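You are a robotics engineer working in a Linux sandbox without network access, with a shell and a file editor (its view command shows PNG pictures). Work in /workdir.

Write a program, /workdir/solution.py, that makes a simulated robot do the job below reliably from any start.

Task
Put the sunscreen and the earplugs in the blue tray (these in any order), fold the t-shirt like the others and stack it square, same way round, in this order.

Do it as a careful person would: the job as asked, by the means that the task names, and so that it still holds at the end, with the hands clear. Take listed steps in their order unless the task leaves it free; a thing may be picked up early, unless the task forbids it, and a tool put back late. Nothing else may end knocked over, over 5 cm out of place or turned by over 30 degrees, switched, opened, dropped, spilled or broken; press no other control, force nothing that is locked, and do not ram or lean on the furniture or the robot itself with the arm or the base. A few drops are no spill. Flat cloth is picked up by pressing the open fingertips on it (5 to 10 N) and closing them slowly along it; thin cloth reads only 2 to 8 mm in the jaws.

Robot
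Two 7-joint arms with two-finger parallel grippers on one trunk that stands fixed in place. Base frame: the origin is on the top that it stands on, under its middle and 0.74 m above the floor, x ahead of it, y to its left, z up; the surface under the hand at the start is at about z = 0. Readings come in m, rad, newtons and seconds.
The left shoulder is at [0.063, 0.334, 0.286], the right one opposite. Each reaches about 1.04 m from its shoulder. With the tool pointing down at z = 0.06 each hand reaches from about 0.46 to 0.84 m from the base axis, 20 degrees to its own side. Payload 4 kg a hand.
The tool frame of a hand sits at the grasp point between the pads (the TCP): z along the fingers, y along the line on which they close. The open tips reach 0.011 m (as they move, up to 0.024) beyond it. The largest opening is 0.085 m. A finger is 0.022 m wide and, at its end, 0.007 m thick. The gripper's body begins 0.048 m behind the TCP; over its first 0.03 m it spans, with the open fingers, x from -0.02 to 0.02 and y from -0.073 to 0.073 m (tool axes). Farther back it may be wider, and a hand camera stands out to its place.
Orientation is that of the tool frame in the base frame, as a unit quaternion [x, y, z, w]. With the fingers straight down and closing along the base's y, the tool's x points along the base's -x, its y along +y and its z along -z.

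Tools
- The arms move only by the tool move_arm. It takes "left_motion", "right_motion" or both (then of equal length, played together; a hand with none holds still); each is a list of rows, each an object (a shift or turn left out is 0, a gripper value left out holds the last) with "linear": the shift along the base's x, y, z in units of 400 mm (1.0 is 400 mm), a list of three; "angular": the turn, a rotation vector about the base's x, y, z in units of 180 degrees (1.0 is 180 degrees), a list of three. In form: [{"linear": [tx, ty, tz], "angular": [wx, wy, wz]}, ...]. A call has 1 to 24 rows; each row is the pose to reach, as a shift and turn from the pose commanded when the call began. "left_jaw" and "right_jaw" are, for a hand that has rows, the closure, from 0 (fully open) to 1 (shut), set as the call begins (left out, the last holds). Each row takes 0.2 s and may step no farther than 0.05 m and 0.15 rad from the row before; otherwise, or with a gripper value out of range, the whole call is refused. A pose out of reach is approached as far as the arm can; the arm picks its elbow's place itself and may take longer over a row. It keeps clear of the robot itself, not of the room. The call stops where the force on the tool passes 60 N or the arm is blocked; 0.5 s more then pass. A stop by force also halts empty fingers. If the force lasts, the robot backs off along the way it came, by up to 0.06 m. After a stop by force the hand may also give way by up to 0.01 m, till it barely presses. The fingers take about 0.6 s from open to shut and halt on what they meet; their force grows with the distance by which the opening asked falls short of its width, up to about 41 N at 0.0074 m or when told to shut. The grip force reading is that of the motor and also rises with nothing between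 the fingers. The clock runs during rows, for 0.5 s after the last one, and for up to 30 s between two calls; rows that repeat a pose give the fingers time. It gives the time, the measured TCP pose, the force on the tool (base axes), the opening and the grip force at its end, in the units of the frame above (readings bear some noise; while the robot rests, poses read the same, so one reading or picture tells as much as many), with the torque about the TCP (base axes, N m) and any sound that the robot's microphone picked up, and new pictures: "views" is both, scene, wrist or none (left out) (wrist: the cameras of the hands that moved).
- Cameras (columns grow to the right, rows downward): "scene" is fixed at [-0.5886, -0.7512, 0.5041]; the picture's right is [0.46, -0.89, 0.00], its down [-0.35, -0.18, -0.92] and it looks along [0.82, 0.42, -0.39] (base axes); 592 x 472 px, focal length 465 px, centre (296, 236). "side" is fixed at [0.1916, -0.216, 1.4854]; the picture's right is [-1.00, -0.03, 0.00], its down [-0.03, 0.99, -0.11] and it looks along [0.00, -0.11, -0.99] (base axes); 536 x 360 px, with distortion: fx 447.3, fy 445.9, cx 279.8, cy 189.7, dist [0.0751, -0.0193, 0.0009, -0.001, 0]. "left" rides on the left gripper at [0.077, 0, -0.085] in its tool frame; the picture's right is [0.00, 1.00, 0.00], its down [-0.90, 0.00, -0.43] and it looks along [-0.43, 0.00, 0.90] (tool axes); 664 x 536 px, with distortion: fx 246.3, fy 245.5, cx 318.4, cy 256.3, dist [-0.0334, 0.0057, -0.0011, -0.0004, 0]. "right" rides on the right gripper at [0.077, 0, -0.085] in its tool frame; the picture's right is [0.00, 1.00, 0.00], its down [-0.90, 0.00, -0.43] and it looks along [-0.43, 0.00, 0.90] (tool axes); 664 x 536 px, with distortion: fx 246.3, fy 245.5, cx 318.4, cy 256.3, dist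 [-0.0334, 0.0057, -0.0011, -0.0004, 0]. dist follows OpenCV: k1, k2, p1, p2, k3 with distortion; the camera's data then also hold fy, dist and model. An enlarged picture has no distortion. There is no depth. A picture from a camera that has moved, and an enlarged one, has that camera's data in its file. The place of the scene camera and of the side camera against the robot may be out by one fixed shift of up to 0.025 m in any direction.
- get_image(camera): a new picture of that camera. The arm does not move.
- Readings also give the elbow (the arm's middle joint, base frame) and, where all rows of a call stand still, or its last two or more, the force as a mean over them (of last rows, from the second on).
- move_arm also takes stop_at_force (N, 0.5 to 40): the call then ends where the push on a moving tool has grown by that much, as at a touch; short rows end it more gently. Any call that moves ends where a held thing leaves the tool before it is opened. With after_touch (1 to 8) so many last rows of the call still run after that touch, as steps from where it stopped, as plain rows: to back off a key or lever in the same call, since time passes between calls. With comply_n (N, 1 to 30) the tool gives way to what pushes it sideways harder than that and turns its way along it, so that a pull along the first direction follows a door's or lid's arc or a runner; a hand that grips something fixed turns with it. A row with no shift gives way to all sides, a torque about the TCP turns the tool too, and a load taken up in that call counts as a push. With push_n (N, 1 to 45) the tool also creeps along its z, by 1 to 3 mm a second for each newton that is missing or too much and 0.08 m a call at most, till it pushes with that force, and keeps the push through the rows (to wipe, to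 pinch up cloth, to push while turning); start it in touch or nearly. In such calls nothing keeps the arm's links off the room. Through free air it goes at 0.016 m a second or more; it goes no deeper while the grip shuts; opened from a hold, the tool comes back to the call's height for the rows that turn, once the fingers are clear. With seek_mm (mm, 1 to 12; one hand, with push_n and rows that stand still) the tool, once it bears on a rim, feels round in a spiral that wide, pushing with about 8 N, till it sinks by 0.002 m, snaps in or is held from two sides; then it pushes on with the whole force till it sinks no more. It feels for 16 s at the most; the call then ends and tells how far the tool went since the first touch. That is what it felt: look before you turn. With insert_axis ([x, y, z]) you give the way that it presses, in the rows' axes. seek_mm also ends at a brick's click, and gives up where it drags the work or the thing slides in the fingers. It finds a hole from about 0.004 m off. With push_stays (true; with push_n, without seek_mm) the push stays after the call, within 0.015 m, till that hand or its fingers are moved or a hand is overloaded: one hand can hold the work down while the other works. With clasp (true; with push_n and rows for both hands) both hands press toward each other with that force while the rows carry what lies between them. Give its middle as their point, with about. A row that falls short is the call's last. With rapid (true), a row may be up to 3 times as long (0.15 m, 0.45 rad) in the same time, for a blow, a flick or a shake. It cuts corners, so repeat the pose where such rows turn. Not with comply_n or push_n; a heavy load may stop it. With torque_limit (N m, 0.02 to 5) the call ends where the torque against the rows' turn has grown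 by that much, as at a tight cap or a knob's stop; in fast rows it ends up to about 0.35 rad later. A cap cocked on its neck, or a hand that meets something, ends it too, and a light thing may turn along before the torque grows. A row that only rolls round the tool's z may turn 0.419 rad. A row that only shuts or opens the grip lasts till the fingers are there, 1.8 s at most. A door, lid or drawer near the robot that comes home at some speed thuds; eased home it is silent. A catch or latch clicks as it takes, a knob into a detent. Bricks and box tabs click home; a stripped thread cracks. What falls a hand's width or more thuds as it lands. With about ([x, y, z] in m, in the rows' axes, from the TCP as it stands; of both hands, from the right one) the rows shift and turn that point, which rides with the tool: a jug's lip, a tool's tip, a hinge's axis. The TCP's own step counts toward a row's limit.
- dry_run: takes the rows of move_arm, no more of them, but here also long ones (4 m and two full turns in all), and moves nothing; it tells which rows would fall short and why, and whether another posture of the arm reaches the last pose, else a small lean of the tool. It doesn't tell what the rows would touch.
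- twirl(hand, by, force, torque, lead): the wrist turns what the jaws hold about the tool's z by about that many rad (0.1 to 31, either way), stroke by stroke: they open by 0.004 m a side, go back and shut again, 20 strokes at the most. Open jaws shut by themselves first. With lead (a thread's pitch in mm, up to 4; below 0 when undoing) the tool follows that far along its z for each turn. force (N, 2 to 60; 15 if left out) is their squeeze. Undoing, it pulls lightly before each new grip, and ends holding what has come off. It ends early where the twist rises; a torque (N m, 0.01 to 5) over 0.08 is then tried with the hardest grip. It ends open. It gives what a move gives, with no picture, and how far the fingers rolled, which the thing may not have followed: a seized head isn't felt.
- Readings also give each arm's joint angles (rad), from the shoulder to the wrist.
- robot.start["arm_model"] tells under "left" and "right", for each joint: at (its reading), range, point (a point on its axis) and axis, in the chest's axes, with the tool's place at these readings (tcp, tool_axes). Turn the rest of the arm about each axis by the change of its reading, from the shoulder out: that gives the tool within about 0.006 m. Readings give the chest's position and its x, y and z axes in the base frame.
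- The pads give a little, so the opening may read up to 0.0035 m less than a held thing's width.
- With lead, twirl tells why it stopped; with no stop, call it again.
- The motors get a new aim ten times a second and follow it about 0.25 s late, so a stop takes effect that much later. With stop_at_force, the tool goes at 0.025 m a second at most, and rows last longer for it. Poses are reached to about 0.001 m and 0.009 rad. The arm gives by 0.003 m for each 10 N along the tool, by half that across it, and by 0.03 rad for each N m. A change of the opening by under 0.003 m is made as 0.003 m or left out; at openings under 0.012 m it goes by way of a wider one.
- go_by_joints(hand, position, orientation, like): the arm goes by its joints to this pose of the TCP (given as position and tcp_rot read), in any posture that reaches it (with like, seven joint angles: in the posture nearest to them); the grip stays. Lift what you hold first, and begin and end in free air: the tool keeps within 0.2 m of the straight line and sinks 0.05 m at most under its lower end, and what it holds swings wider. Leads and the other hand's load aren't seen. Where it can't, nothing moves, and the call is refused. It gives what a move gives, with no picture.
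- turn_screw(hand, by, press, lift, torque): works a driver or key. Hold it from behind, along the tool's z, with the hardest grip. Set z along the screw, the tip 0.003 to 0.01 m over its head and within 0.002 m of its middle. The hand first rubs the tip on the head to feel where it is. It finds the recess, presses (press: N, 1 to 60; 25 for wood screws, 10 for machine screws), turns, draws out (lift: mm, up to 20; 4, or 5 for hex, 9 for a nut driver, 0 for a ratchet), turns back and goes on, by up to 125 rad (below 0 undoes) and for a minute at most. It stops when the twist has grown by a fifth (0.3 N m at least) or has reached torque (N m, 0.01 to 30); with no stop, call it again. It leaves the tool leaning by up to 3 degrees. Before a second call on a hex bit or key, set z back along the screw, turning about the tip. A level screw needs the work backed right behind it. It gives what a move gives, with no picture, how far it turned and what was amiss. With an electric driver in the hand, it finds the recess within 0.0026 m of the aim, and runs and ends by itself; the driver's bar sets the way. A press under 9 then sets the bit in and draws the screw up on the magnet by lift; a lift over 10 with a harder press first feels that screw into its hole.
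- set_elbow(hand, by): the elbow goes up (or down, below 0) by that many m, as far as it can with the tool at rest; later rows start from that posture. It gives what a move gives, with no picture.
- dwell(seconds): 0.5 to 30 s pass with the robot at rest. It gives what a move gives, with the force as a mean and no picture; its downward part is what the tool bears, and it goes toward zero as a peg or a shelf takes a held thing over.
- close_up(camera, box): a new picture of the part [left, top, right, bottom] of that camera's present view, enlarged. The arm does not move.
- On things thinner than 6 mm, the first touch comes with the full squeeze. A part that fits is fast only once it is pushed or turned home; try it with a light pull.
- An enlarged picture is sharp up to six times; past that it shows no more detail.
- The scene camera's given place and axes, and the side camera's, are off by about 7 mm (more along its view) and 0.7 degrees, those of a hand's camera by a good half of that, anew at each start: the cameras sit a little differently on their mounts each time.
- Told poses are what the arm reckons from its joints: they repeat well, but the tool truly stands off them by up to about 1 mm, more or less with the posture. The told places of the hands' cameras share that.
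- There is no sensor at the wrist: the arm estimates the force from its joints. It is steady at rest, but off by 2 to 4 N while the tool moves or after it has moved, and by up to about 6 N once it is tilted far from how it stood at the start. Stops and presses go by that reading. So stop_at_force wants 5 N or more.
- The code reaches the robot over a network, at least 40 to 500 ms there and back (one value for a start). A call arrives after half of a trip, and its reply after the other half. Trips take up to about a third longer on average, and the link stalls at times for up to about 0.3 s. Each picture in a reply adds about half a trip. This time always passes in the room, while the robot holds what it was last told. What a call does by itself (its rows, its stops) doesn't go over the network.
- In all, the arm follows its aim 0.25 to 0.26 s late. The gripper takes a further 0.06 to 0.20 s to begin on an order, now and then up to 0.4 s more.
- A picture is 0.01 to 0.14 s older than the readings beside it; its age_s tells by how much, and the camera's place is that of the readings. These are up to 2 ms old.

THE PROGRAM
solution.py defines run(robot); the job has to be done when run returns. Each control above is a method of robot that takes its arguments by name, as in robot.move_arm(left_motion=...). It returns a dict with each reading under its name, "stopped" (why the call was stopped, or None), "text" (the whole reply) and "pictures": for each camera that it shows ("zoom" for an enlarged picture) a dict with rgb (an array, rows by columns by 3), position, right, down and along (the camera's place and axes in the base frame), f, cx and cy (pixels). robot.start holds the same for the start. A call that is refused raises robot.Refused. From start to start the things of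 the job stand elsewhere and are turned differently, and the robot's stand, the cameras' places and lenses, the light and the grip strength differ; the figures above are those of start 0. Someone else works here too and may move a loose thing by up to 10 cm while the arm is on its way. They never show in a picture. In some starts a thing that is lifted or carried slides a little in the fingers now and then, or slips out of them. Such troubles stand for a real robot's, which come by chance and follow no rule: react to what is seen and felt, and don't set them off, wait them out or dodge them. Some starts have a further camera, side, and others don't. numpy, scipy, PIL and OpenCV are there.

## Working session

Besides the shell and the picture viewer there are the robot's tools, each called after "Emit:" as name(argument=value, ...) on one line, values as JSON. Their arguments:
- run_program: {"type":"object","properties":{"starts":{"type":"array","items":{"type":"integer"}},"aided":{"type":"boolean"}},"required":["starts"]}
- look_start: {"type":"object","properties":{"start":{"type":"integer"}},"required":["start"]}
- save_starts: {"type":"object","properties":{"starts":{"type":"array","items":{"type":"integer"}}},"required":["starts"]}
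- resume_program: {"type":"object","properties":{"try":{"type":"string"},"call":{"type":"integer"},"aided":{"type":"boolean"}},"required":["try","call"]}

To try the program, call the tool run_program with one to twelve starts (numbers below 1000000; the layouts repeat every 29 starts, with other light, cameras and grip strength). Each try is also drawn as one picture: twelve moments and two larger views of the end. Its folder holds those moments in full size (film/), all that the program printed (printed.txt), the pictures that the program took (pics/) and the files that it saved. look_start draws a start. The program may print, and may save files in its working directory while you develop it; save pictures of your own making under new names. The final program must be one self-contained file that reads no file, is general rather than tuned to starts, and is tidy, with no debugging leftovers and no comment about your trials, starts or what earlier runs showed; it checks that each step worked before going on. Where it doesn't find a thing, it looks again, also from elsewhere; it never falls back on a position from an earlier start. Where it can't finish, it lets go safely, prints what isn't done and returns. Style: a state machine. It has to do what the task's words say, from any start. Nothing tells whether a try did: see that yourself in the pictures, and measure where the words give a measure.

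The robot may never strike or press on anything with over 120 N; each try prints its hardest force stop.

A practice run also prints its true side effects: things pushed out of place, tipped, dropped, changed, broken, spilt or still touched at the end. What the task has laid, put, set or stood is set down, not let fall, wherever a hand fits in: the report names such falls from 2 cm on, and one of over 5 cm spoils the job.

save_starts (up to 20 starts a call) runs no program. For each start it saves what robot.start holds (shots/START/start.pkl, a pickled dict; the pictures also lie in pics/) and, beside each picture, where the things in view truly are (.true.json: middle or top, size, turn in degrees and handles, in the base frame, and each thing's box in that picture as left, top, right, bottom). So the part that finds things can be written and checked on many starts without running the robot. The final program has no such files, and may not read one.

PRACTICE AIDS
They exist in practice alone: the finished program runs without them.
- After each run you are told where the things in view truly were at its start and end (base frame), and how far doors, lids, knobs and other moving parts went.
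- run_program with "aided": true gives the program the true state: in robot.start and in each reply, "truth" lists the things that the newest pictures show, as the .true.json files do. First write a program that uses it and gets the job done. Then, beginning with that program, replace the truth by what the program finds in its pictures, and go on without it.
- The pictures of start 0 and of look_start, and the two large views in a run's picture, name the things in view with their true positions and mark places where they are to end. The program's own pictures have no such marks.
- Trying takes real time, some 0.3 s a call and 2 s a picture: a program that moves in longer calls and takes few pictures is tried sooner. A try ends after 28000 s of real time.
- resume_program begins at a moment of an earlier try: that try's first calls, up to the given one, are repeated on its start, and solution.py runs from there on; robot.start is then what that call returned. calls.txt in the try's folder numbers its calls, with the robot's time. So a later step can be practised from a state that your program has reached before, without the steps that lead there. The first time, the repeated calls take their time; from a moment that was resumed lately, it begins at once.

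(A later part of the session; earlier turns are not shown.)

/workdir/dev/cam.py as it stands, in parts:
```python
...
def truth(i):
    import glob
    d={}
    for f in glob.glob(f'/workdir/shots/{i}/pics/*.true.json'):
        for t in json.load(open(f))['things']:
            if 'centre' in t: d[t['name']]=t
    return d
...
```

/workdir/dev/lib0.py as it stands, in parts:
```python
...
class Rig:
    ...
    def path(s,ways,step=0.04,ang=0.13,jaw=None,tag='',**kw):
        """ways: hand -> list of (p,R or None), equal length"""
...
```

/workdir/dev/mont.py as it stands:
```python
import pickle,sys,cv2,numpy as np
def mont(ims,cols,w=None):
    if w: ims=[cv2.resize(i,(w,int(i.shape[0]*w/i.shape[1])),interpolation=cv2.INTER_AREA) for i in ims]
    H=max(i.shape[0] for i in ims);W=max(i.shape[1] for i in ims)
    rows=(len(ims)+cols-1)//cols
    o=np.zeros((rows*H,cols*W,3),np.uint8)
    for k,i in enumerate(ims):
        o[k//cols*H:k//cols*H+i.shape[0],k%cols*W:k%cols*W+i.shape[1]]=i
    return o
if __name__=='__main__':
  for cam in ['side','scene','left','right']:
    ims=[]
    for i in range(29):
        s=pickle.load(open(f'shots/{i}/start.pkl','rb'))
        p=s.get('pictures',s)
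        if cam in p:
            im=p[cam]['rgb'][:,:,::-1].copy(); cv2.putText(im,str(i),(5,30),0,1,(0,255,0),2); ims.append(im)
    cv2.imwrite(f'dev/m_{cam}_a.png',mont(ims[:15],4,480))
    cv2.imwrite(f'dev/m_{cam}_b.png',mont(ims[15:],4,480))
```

```bash
cd /workdir; cat dev/cam.py dev/vt.py dev/vv.py dev/top.py dev/mm.py; cat shots/0/pics/*scene.true.json 2>/dev/null || ls shots/0 shots/0/pics
```

```text
import numpy as np, cv2, json, pickle
def project(pic, P):
    P=np.asarray(P,float)
    d=P-np.asarray(pic['position'])
    z=d@np.asarray(pic['along']); zz=np.where(z>1e-3,z,1e-3)
    x=d@np.asarray(pic['right'])/zz; y=d@np.asarray(pic['down'])/zz
    r2=x*x+y*y
    ok=(z>1e-3)&(r2<4.0)
    if pic.get('dist') is not None:
        k1,k2,p1,p2,k3=pic['dist']
        g=1+k1*r2+k2*r2*r2+k3*r2**3
        x,y=x*g+2*p1*x*y+p2*(r2+2*x*x), y*g+p1*(r2+2*y*y)+2*p2*x*y
    u=pic['f']*x+pic['cx']; v=pic.get('fy',pic['f'])*y+pic['cy']
    return np.where(ok,u,-1e3),np.where(ok,v,-1e3)
def ortho(pic,x0,x1,y0,y1,res=0.001,z=0.0,grid=True):
    # rows: x from x1 (top) to x0 ; cols: y from y1 (left) to y0
    xs=np.arange(x1,x0,-res); ys=np.arange(y1,y0,-res)
    X,Y=np.meshgrid(xs,ys,indexing='ij')
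    u,v=project(pic,np.stack([X,Y,np.full_like(X,z)],-1))
    im=cv2.remap(np.ascontiguousarray(pic['rgb'][:,:,::-1]),u.astype(np.float32),v.astype(np.float32),cv2.INTER_LINEAR)
    if grid: drawgrid(im,x0,x1,y0,y1,res)
    return im
def drawgrid(im,x0,x1,y0,y1,res):
    for x in np.arange(np.ceil(x0*10)/10,x1,0.1):
        for y in np.arange(np.ceil(y0*10)/10,y1,0.1):
            cv2.drawMarker(im,(int(round((y1-y)/res)),int(round((x1-x)/res))),(0,255,0),cv2.MARKER_CROSS,7,1)
        cv2.putText(im,'%.1f'%x,(0,int((x1-x)/res)+4),0,0.4,(255,255,0),1)
    for y in np.arange(np.ceil(y0*10)/10,y1,0.1):
        cv2.putText(im,'%.1f'%y,(int((y1-y)/res)-12,12),0,0.4,(255,255,0),1)
def start(i): return pickle.load(open(f'/workdir/shots/{i}/start.pkl','rb'))
def truth(i):
    import glob
    d={}
    for f in glob.glob(f'/workdir/shots/{i}/pics/*.true.json'):
        for t in json.load(open(f))['things']:
            if 'centre' in t: d[t['name']]=t
    return d
def loadpic(path):
    p=json.load(open(path[:-4]+'.json')); p['rgb']=cv2.imread(path)[:,:,::-1].copy(); return p
import sys,glob; sys.path.insert(0,'/workdir/dev')
from cam import *; from mont import mont; from vv import runs
# usage: vt.py run cols x0 x1 y0 y1 res z cam:index ...
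run,cols=sys.argv[1],int(sys.argv[2]); x0,x1,y0,y1,res,z=map(float,sys.argv[3:9]); ims=[]
for k,s,d in runs(run):
    for a in sys.argv[9:]:
        c,i=a.split(':'); fs=sorted(glob.glob(f'{d}/pics/*_{c}.png'))
        try: im=ortho(loadpic(fs[int(i)]),x0,x1,y0,y1,res,z)
        except IndexError: continue
        cv2.putText(im,f'v{k} s{s} {a}',(30,30),0,0.5,(0,255,0),1); ims.append(im)
cv2.imwrite('/workdir/dev/o.png',mont(ims,cols))
import sys,glob,cv2,re
sys.path.insert(0,'/workdir/dev')
from mont import mont
# usage: vv.py run cols width crop(l,t,r,b or -) cam:index ...   (runs sorted by variant)
def runs(run):
    out=[]
    for d in glob.glob(f'/workdir/runs/{run}_*'):
        try: t=open(d+'/printed.txt').read()
        except Exception: t=''
        m=re.search(r'variant (\d+)',t); out.append((int(m.group(1)) if m else 0,int(re.findall(r'start(\d+)',d)[0]) if 'start' in d else 0,d))
    return sorted(out)
if __name__=='__main__':
    run,cols,w,crop=sys.argv[1],int(sys.argv[2]),int(sys.argv[3]),sys.argv[4]; ims=[]
    for k,s,d in runs(run):
        for a in sys.argv[5:]:
            c,i=a.split(':'); fs=sorted(glob.glob(f'{d}/pics/*_{c}.png'))
            try: im=cv2.imread(fs[int(i)])
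            except IndexError: continue
            if crop!='-': l,t,r,b=map(int,crop.split(',')); im=im[t:b,l:r]
            im=cv2.resize(im,(w,int(im.shape[0]*w/im.shape[1])),interpolation=cv2.INTER_AREA)
            cv2.putText(im,f'v{k} s{s} {a}',(5,15),0,0.5,(0,255,0),1); ims.append(im)
    cv2.imwrite('/workdir/dev/o.png',mont(ims,cols))
import sys,glob; sys.path.insert(0,'/workdir/dev')
from cam import *; from mont import mont
# usage: top.py x0 x1 y0 y1 res z cols files...
x0,x1,y0,y1,res,z=map(float,sys.argv[1:7]); cols=int(sys.argv[7]); ims=[]
for f in sys.argv[8:]:
    im=ortho(loadpic(f),x0,x1,y0,y1,res,z); cv2.putText(im,'/'.join(f.split('/')[-3::2])[:40],(30,30),0,0.45,(0,255,0),1); ims.append(im)
cv2.imwrite('/workdir/dev/o.png',mont(ims,cols))
import sys,cv2,glob,os
sys.path.insert(0,'/workdir/dev')
from mont import mont
# usage: mm.py cols width files...
cols,w=int(sys.argv[1]),int(sys.argv[2]); ims=[]
for f in sys.argv[3:]:
    im=cv2.imread(f); im=cv2.resize(im,(w,int(im.shape[0]*w/im.shape[1])),interpolation=cv2.INTER_AREA)
    cv2.putText(im,'/'.join(f.split('/')[-3::2])[:40],(5,15),0,0.45,(0,255,0),1); ims.append(im)
cv2.imwrite('/workdir/dev/o.png',mont(ims,cols))
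{"time_s": 0.0, "things": [{"name": "sunscreen", "centre": [0.085, -0.174, 0.056], "size": [0.042, 0.042, 0.112], "yaw": 50.0, "tilt": 0, "foot_top_z": [0.0, 0.112], "box": [181, 246, 205, 302]}, {"name": "blue tray", "top": [0.44, -0.73, 0.004], "size": [0.16, 0.21], "yaw": 90.0}, {"name": "earplugs", "centre": [0.081, -0.612, 0.023], "size": [0.051, 0.051, 0.046], "yaw": 139.0, "tilt": 0, "foot_top_z": [0.0, 0.046], "box": [386, 325, 418, 364]}, {"name": "orange t-shirt", "centre": [0.414, -0.278, 0.011], "corners": [[0.301, 0.089, 0.009], [0.337, -0.611, 0.002], [0.64, -0.563, 0.002], [0.625, -0.079, 0.026]], "top_z": 0.04, "own_corners": [[0.64, -0.563, 0.002], [0.62, -0.086, 0.001], [0.301, 0.089, 0.009], [0.329, -0.6, 0.001]], "lies_open": 0.65, "neck": [0.217, -0.243, 0.002], "box": [167, 204, 438, 290]}, {"name": "blue tray", "centre": [0.44, -0.73, 0.02], "size": [0.17, 0.22, 0.04], "yaw": 90.0, "tilt": 0, "foot_top_z": [0.0, 0.04], "box": [449, 241, 543, 311]}, {"name": "folded orange t-shirt", "centre": [0.365, 0.308, 0.029], "size": [0.286, 0.372, 0.02], "yaw": 92.0, "tilt": 0, "foot_top_z": [0.02, 0.039], "box": [52, 189, 195, 239]}]}
```

View /workdir/start0/pics/000_scene.png

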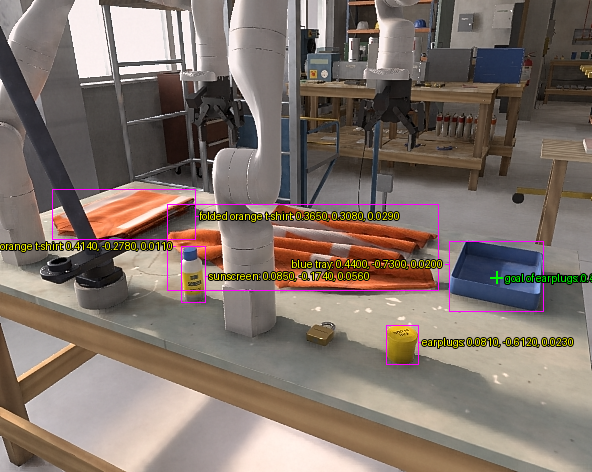

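View /workdir/start0/pics/000_side.png

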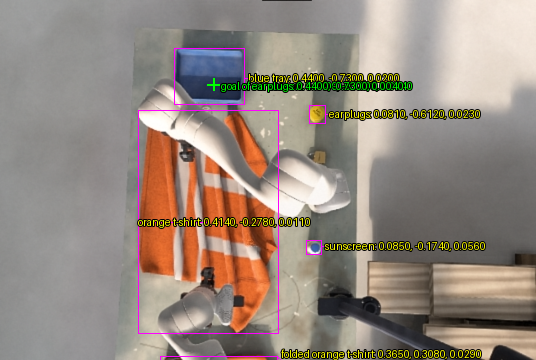

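```bash
cd /workdir; python - <<'E'
import sys; sys.path.insert(0,'dev')
from cam import *
for i in range(29):
    T=truth(i)
    s=T.get('orange t-shirt'); 
    def c(n): 
        return T[n]['centre'] if n in T else None
    p=T.get('folded orange t-shirt')
    print(i,'sun',c('sunscreen'),'ear',c('earplugs'),'tray',c('blue tray'),'pile',p and (p['centre'],p['yaw']),'neck',s and s['neck'][:2],'hem',s and [q[:2] for q in s['own_corners'][:2]], [k for k in T if k not in ('sunscreen','earplugs','blue tray','orange t-shirt','folded orange t-shirt')])
E
ls runs/009_start19 runs/009_start19/pics | head -50
```

```text
0 sun [0.085, -0.174, 0.056] ear [0.081, -0.612, 0.023] tray [0.44, -0.73, 0.02] pile ([0.365, 0.308, 0.029], 92.0) neck [0.217, -0.243] hem [[0.64, -0.563], [0.62, -0.086]] []
1 sun [0.103, 0.07, 0.056] ear [0.172, -0.163, 0.023] tray [0.44, -0.33, 0.02] pile None neck [0.218, 0.174] hem [[0.656, -0.126], [0.614, 0.35]] []
2 sun [0.059, -0.099, 0.056] ear [0.181, -0.278, 0.023] tray [0.44, -0.43, 0.02] pile None neck [0.236, 0.067] hem [[0.665, -0.246], [0.637, 0.231]] ['padlock']
3 sun [0.163, 0.118, 0.056] ear [0.014, 0.165, 0.023] tray [0.44, -0.33, 0.02] pile None neck [0.218, 0.174] hem [[0.656, -0.126], [0.614, 0.35]] []
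4 sun [0.103, 0.094, 0.056] ear [0.151, -0.189, 0.023] tray [0.44, -0.33, 0.02] pile None neck [0.237, 0.169] hem [[0.658, -0.153], [0.641, 0.324]] []
5 sun [0.047, 0.128, 0.056] ear [0.224, -0.259, 0.023] tray [0.44, -0.33, 0.02] pile None neck [0.221, 0.147] hem [[0.667, -0.14], [0.611, 0.334]] []
6 sun [0.088, 0.222, 0.056] ear [0.112, -0.066, 0.023] tray [0.44, -0.43, 0.02] pile None neck [0.243, 0.06] hem [[0.672, -0.252], [0.643, 0.225]] []
7 sun [0.125, -0.085, 0.056] ear [0.07, -0.534, 0.023] tray None pile ([0.377, 0.365, 0.029], 100.0) neck [0.218, -0.176] hem [[0.656, -0.477], [0.614, -0.001]] []
8 sun [0.04, -0.235, 0.056] ear [0.057, -0.75, 0.023] tray [0.39, -0.68, 0.02] pile None neck [0.168, -0.176] hem [[0.606, -0.476], [0.564, 0.0]] []
9 sun [0.12, -0.036, 0.056] ear [0.13, -0.666, 0.023] tray [0.44, -0.73, 0.02] pile ([0.371, 0.324, 0.029], 94.0) neck [0.214, -0.257] hem [[0.652, -0.558], [0.61, -0.082]] []
10 sun [0.027, 0.188, 0.056] ear [0.173, -0.218, 0.023] tray [0.44, -0.33, 0.02] pile None neck [0.199, 0.171] hem [[0.625, -0.146], [0.601, 0.331]] []
11 sun [0.17, -0.387, 0.056] ear [0.107, -0.592, 0.023] tray None pile ([0.442, 0.334, 0.01], 93.0) neck [0.218, -0.226] hem [[0.656, -0.526], [0.614, -0.05]] ['padlock']
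12 sun [0.144, 0.023, 0.056] ear [0.044, -0.189, 0.023] tray [0.44, -0.33, 0.02] pile None neck [0.209, 0.162] hem [[0.639, -0.15], [0.609, 0.327]] []
13 sun [0.097, 0.027, 0.056] ear [0.071, -0.159, 0.023] tray [0.44, -0.33, 0.02] pile None neck [0.235, 0.175] hem [[0.667, -0.133], [0.634, 0.343]] []
14 sun [0.022, 0.198, 0.056] ear [0.014, -0.175, 0.023] tray [0.44, -0.33, 0.02] pile None neck [0.23, 0.159] hem [[0.651, -0.163], [0.634, 0.314]] []
15 sun [0.043, 0.127, 0.056] ear [0.048, -0.188, 0.023] tray [0.44, -0.33, 0.02] pile None neck [0.203, 0.154] hem [[0.631, -0.159], [0.604, 0.318]] ['padlock']
16 sun [0.126, -0.22, 0.056] ear [0.128, -0.658, 0.023] tray None pile ([0.357, 0.296, 0.029], 93.0) neck [0.214, -0.242] hem [[0.642, -0.556], [0.615, -0.079]] ['padlock']
17 sun [0.064, -0.125, 0.056] ear [0.107, -0.612, 0.023] tray None pile ([0.449, 0.322, 0.029], 87.0) neck [0.211, -0.226] hem [[0.634, -0.545], [0.614, -0.068]] ['padlock']
18 sun [0.153, 0.155, 0.056] ear [0.081, 0.061, 0.023] tray [0.44, -0.33, 0.02] pile None neck [0.207, 0.16] hem [[0.638, -0.149], [0.606, 0.328]] []
19 sun [0.114, 0.041, 0.056] ear [-0.006, -0.23, 0.023] tray [0.44, -0.43, 0.02] pile None neck [0.215, 0.062] hem [[0.65, -0.242], [0.612, 0.234]] []
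20 sun [0.04, 0.106, 0.056] ear [0.01, -0.218, 0.023] tray [0.44, -0.33, 0.02] pile None neck [0.216, 0.139] hem [[0.664, -0.144], [0.604, 0.329]] []
21 sun [0.046, 0.141, 0.056] ear [0.191, -0.084, 0.023] tray [0.44, -0.33, 0.02] pile None neck [0.233, 0.171] hem [[0.659, -0.146], [0.635, 0.331]] []
22 sun [0.168, 0.048, 0.056] ear [0.092, -0.216, 0.023] tray [0.44, -0.33, 0.02] pile None neck [0.185, 0.157] hem [[0.628, -0.135], [0.577, 0.34]] []
23 sun [0.008, 0.213, 0.056] ear [0.233, -0.234, 0.023] tray [0.44, -0.33, 0.02] pile None neck [0.238, 0.174] hem [[0.662, -0.144], [0.64, 0.333]] []
24 sun [0.132, 0.031, 0.056] ear [0.065, -0.187, 0.023] tray [0.44, -0.33, 0.02] pile None neck [0.192, 0.158] hem [[0.626, -0.146], [0.589, 0.33]] []
25 sun [0.072, -0.633, 0.056] ear [0.072, -0.723, 0.023] tray [0.39, -0.78, 0.02] pile ([0.343, 0.242, 0.01], 92.0) neck [0.177, -0.292] hem [[0.613, -0.593], [0.573, -0.117]] []
26 sun [0.118, -0.224, 0.056] ear [0.074, -0.638, 0.023] tray [0.44, -0.68, 0.02] pile None neck [0.219, -0.201] hem [[0.654, -0.505], [0.616, -0.029]] ['padlock']
27 sun [0.138, 0.008, 0.056] ear [0.127, -0.202, 0.023] tray [0.44, -0.33, 0.02] pile None neck [0.207, 0.144] hem [[0.65, -0.147], [0.599, 0.327]] []
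28 sun [0.161, 0.175, 0.056] ear [0.108, -0.205, 0.023] tray [0.44, -0.33, 0.02] pile None neck [0.199, 0.169] hem [[0.619, -0.155], [0.604, 0.322]] []
runs/009_start19:
calls.txt
film
film.png
log.txt
pics
printed.txt
solution.py

runs/009_start19/pics:
000_left.json
000_left.png
000_right.json
000_right.png
000_scene.json
000_scene.png
000_side.json
000_side.png
013_left.json
013_left.png
013_right.json
013_right.png
020_scene.json
020_scene.png
025_left.json
025_left.png
025_right.json
025_right.png
025_scene.json
025_scene.png
028_left.json
028_left.png
028_right.json
028_right.png
029_left.json
029_left.png
029_right.json
029_right.png
031_left.json
031_left.png
031_right.json
031_right.png
031_scene.json
031_scene.png
036_left.json
036_left.png
036_right.json
036_right.png
036_scene.json
036_scene.png
```

```bash
cd /workdir; cat runs/009_start19/solution.py; cat runs/009_start19/printed.txt; cut -c1-260 runs/009_start19/log.txt; grep -H variant runs/009_*/printed.txt
```

```text
import sys; sys.path.insert(0,'/workdir/dev')
from lib0 import *
def look(g,tag,c=0.06):
    seq(g,[{'left':pose('left',V(0.46,c+0.08,0.40),180),'right':pose('right',V(0.46,c-0.33,0.40),180)}],step=0.048,ang=0.148,views='both',tag=tag)
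    return tr(g,tag)
def release(g,op=55):
    g.still(H,1,jaw={h:J(op) for h in H},tag='open')
    g.path({h:[(g.cmd[h][0]+Z*0.1,None)] for h in H},step=0.04)
def run(robot):
    k=variant('e5')
    g=Rig(robot)
    T=strip(g,robot); c=0.06
    xn,xf=0.345,0.618; xm=(xn+xf)/2
    ny=T['neck'][1]
    kind,w,op,F,zz,pv=[('a',.18,50,5,0,'A'),('a',.18,62,10,0,'B'),('a',.20,70,8,0,'C'),
        ('b',.245,50,8,0,'B'),('b',.19,50,8,0,'C'),('b',.19,62,10,0,'A'),
        ('r',.245,50,8,.57,'B'),('r',.245,50,8,.46,'C'),('r',.22,55,8,.52,'A'),
        ('l',.245,50,8,.29,'B'),('l',.22,55,8,.30,'C'),('l',.245,50,8,.27,'D')][k]
    print(kind,w,op,F,zz,pv,file=g.f)
    y=ny+(0.352 if kind in 'al' else 0.047 if w>0.24 else 0.055)
    v=0 if w>0.24 else 8
    own=0 if kind in 'al' else 18
    X=lambda y,z,own=18,x=xm: vee(V(x,y,z),w,180,180,v,own)
    seq(g,[vee(V(xm,y,0.25),0.36,140,180,v,own),X(y,0.1,own),X(y,0.04,own)],step=0.048,ang=0.148,jaw={h:J(op) for h in H},tag='above')
    pinch(g,H,F)
    if kind=='a':
        seq(g,[X(y,0.15,8),X(y,0.42,10)],step=0.04,tag='lift',views='scene'); tr(g)
        seq(g,[vee(V(0.4,c,0.43),w,157,157,v,10),vee(V(0.33,c,0.43),w,135,135,v,10),vee(V(0.28,c,0.43),w,112,112,v,5),vee(V(0.24,c,0.42),w,90,90,v)],step=0.03,ang=0.1,tag='turn')
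        seq(g,[vee(V(0.24,c,0.385),w,90,90,v),vee(V(0.43,c,0.2),w,90,90,v),vee(V(0.56,c,0.08),w,90,90,v),vee(V(0.62,c,0.04),w,90,90,v)],step=0.03,tag='lay')
        a=90
    elif kind=='b':
        seq(g,[X(y+0.08,0.15),X(0,0.4),vee(V(0.42,c,0.62),w,157,157,v,15,20),vee(V(0.36,c,0.68),w,125,125,v,8,25),vee(V(0.29,c,0.68),w,90,90,v,0,25)],step=0.045,tag='lift',views='scene'); tr(g)
        seq(g,[vee(V(0.29,c,0.65),w,90,90,v,0,25),vee(V(0.63,c,0.35),w,90,90,v,0,15)],step=0.035,tag='lay',views='scene'); tr(g)
        seq(g,[vee(V(0.56,c,0.29),w,90,90,v,0,5),vee(V(0.38,c,0.12),w,90,90,v),vee(V(0.305,c,0.04),w,90,90,v)],step=0.03,tag='lay')
        a=90
    elif kind=='r':
        seq(g,[X(y+0.02,0.15),X(y+0.03,0.35),X(y+0.02-(0.57-zz)*0.8,zz)],step=0.045,tag='lift',views='scene'); T=tr(g)
        yh=(T['own_corners'][0][1]+T['own_corners'][1][1])/2
        seq(g,[X(yh,zz),X(yh+np.sqrt(0.63**2-zz**2),zz)],step=0.045,tag='roll',views='scene'); tr(g)
        seq(g,[X(yh+0.33,0.34),X(yh+0.26,0.28),X(yh+0.08,0.12),X(yh-0.005,0.04)],step=0.03,tag='lay')
        a=180
    else:
        seq(g,[X(y-0.04,0.15,8),X(y-0.2,zz,15)],step=0.04,tag='lift',views='scene'); tr(g)
        seq(g,[X(0.1,zz,12),X(0.24,0.13,8),X(0.30,0.04,8)],step=0.035,tag='lay')
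        a=180
    release(g)
    T=look(g,'package')
    nk=np.array(T['neck'])*[1,1,0]; f=V(1,0,0) if a==90 else V(0,1,0)
    m=nk+f*0.06
    if a==90: m[1]=c
    else: m[0]=xm
    W=0.275
    op,F,vv,d,across={'A':(60,10,0,W-0.026,0),'B':(70,8,10,W-0.04,1),'C':(70,8,28,W-0.03,1),'D':(70,8,0,W-0.04,1)}[pv]
    ty=(180 if across else 90) if a==90 else (90 if across else 180)
    own=0 if a==90 else 15
    P=lambda z,s=0: vee(m+Z*z+f*s,d,a,ty,vv,own)
    seq(g,[vee(m+Z*0.25,0.38,(a+90)/2,(ty+180)/2,vv,own),P(0.12),P(0.05)],step=0.048,ang=0.148,jaw={h:J(op) for h in H},tag='above')
    g.still(H,9,push_n=F,tag='press',views='wrist')
    g.still(H,1,push_n=F,jaw={h:1.0 for h in H},tag='close',views='wrist')
    seq(g,[P(0.12,0.02),P(0.38,0.12)],step=0.04,tag='lift',views='both'); tr(g,'hang')
    seq(g,[P(0.38,0.3),P(0.33,0.3),P(0.15,0.12),P(0.045,0.0)],step=0.035,tag='lay')
    release(g,70)
    look(g,'end')
variant 9 wall 00:21:38
[1 t=4.9 w=6] above | l [0.625, -0.147, 0.09] F[1.0, 0.6, 1.2] o52.4 g0 | r [0.25, -0.078, 0.09] F[-0.1, -1.1, -1.1] o40.3 g0 
[2 t=6.4 w=11] near | l [0.626, -0.147, 0.03] F[-0.3, 1.8, 0.5] o52.4 g0 | r [0.25, -0.079, 0.03] F[-0.6, 0.8, 0.2] o40.3 g0 
[3 t=8.5 w=32] press | l [0.626, -0.148, 0.026] F[-0.3, 0.1, 4.0] o52.8 g0 | r [0.25, -0.079, 0.025] F[-0.5, -1.4, 4.8] o40.3 g1 
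[4 t=14.3 w=122] close | l [0.628, -0.148, 0.027] F[-0.4, 0.2, 4.7] o2.7 g21 | r [0.251, -0.078, 0.027] F[-1.9, 1.2, 5.0] o4.2 g8 
[5 t=19.7 w=207] lift | l [0.548, 0.37, 0.535] F[0.4, -0.7, 1.0] o2.3 g21 | r [0.549, -0.251, 0.538] F[-0.6, 3.0, -1.1] o4.2 g7 
[6 t=23.6 w=257] lay | l [0.304, 0.378, 0.31] F[0.9, -2.0, -0.7] o2.3 g21 | r [0.304, -0.258, 0.313] F[0.3, 2.3, -1.6] o4.2 g7 
[7 t=28.3 w=323] lay | l [0.603, 0.378, 0.029] F[-0.2, -1.7, 1.3] o2.3 g21 | r [0.604, -0.258, 0.032] F[-1.7, 1.7, 1.3] o4.2 g7 
[8 t=29.7 w=346] open | l [0.603, 0.378, 0.028] F[0.8, 1.2, 1.4] o52.4 g0 | r [0.605, -0.258, 0.031] F[-0.1, 0.0, 0.3] o51.7 g0 
[9 t=34.0 w=368]  | l [0.499, 0.26, 0.415] F[-0.3, 0.1, -0.1] o52.4 g0 | r [0.499, -0.19, 0.417] F[-0.9, -0.9, 1.0] o51.7 g0 
strip own [[0.523, 0.371, 0.002], [0.498, 0.296, 0.002], [0.533, -0.145, 0.001], [0.425, -0.153, 0.012]] neck [0.479, -0.293, 0.002] top 0.038 open 0.51 corners [[0.375, 0.351, 0.013], [0.372, -0.289, 0.009], [0.605, -0.273, 0.017], [0.601, 0.39, 0.013]] {}
l 0.245 50 8 0.29 B
[10 t=39.8 w=381] above | l [0.357, 0.059, 0.036] F[1.3, 1.2, 0.8] o49.8 g0 | r [0.604, 0.059, 0.036] F[-0.3, -0.1, 0.8] o48.6 g0 
[11 t=41.9 w=418] press | l [0.358, 0.059, 0.025] F[-0.4, 1.6, 7.4] o50.2 g1 | r [0.604, 0.059, 0.024] F[1.2, -0.8, 2.0] o48.6 g0 
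[12 t=47.8 w=612] close | l [0.358, 0.057, 0.028] F[1.0, -0.2, 8.7] o3.4 g21 | r [0.605, 0.06, 0.026] F[-4.5, -1.0, 8.0] o5.3 g5 
[13 t=50.8 w=711] lift | l [0.358, -0.139, 0.287] F[-0.7, 0.3, -1.2] o3.4 g21 | r [0.602, -0.143, 0.284] F[-2.4, 0.9, 0.0] o4.9 g4 
 own [[0.511, -0.032, 0.002], [0.44, -0.09, 0.002], [0.485, -0.132, 0.019], [0.484, -0.154, 0.018]] neck [0.481, -0.28, 0.002] top 0.279 open 0.2 corners [[0.342, -0.03, 0.002], [0.375, -0.282, 0.011], [0.6, -0.247, 0.011], [0.589, -0.009, 0.011]] {}
[14 t=55.8 w=862] lay | l [0.358, 0.302, 0.037] F[0.2, -0.4, 2.7] o3.4 g21 | r [0.604, 0.301, 0.04] F[-1.1, 2.1, 1.2] o4.9 g4 
[15 t=58.3 w=927] open | l [0.358, 0.302, 0.037] F[0.1, 0.3, 1.9] o55.1 g0 | r [0.605, 0.301, 0.041] F[0.1, 3.5, -1.5] o55.1 g0 
[16 t=60.6 w=966]  | l [0.358, 0.302, 0.137] F[0.5, -0.2, 0.6] o55.1 g0 | r [0.604, 0.302, 0.14] F[0.4, 1.9, -1.9] o55.1 g0 
[17 t=65.1 w=976] package | l [0.459, 0.143, 0.396] F[1.5, 0.5, 1.1] o55.1 g0 | r [0.461, -0.268, 0.401] F[0.6, 0.5, -0.4] o55.1 g0 
package own [[0.514, 0.1, 0.002], [0.439, 0.073, 0.002], [0.475, 0.068, 0.019], [0.509, 0.074, 0.027]] neck [0.466, -0.045, 0.003] top 0.054 open 0.32 corners [[0.34, 0.305, 0.015], [0.351, -0.029, 0.033], [0.615, 0.007, 0.023], [0.629, 0.323, 0.008]] {}
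[18 t=70.6 w=1007] above | l [0.363, 0.018, 0.047] F[0.7, 0.6, 0.6] o69.9 g0 | r [0.6, 0.016, 0.051] F[0.5, 0.4, -2.0] o70.3 g0 
[19 t=73.8 w=1070] press | l [0.367, 0.011, 0.025] F[2.1, 1.3, 2.3] o70.3 g0 | r [0.596, 0.024, 0.024] F[-0.9, -1.6, 5.0] o70.3 g3 
[20 t=77.5 w=1145] close | l [0.368, 0.012, 0.027] F[0.8, 2.2, 7.1] o6.1 g13 | r [0.595, 0.026, 0.027] F[-2.3, -1.6, 9.4] o6.1 g16 
[21 t=80.7 w=1228] lift | l [0.363, 0.136, 0.377] F[0.0, 0.9, -1.1] o6.1 g12 | r [0.596, 0.134, 0.372] F[-3.1, 3.0, -3.1] o6.1 g16 
hang own [[0.514, 0.1, 0.002], [0.438, 0.072, 0.002], [0.418, 0.145, 0.208], [0.636, 0.142, 0.214]] neck [0.47, 0.109, 0.351] top 0.39 open 0.16 corners [[0.323, 0.099, 0.153], [0.615, 0.094, 0.006], [0.636, 0.238, 0.021], [0.343, 0.255, 0.047]] {}
[22 t=86.4 w=1365] lay | l [0.364, 0.015, 0.042] F[0.7, 0.8, 0.9] o6.1 g12 | r [0.6, 0.015, 0.046] F[-3.0, 1.7, -2.4] o5.7 g16 
[23 t=88.1 w=1398] open | l [0.363, 0.015, 0.042] F[0.3, -1.2, 0.5] o69.9 g0 | r [0.6, 0.014, 0.046] F[-2.7, 1.5, -2.3] o69.5 g0 
[24 t=90.3 w=1401]  | l [0.363, 0.015, 0.143] F[0.4, 0.8, -1.2] o69.9 g0 | r [0.6, 0.015, 0.145] F[-1.3, 0.6, -1.1] o69.5 g0 
[25 t=93.5 w=1408] end | l [0.46, 0.14, 0.398] F[0.7, -1.6, 0.9] o69.9 g0 | r [0.461, -0.27, 0.4] F[-1.7, 1.4, -1.3] o69.5 g0 
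end own [[0.52, 0.086, 0.002], [0.442, 0.071, 0.002], [0.41, 0.179, 0.011], [0.648, 0.143, 0.001]] neck [0.473, -0.027, 0.002] top 0.058 open 0.32 corners [[0.327, 0.298, 0.007], [0.35, -0.021, 0.013], [0.613, -0.004, 0.014], [0.664, 0.301, 0.01]] {}
runs/009_start106/printed.txt:variant 1 wall 00:21:07
runs/009_start135/printed.txt:variant 4 wall 00:21:08
runs/009_start164/printed.txt:variant 10 wall 00:21:41
runs/009_start19/printed.txt:variant 9 wall 00:21:38
runs/009_start193/printed.txt:variant 6 wall 00:21:36
runs/009_start222/printed.txt:variant 11 wall 00:21:43
runs/009_start251/printed.txt:variant 3 wall 00:21:07
runs/009_start280/printed.txt:variant 0 wall 00:21:07
runs/009_start309/printed.txt:variant 8 wall 00:21:38
runs/009_start338/printed.txt:variant 7 wall 00:21:37
runs/009_start48/printed.txt:variant 2 wall 00:21:07
runs/009_start77/printed.txt:variant 5 wall 00:21:08
```

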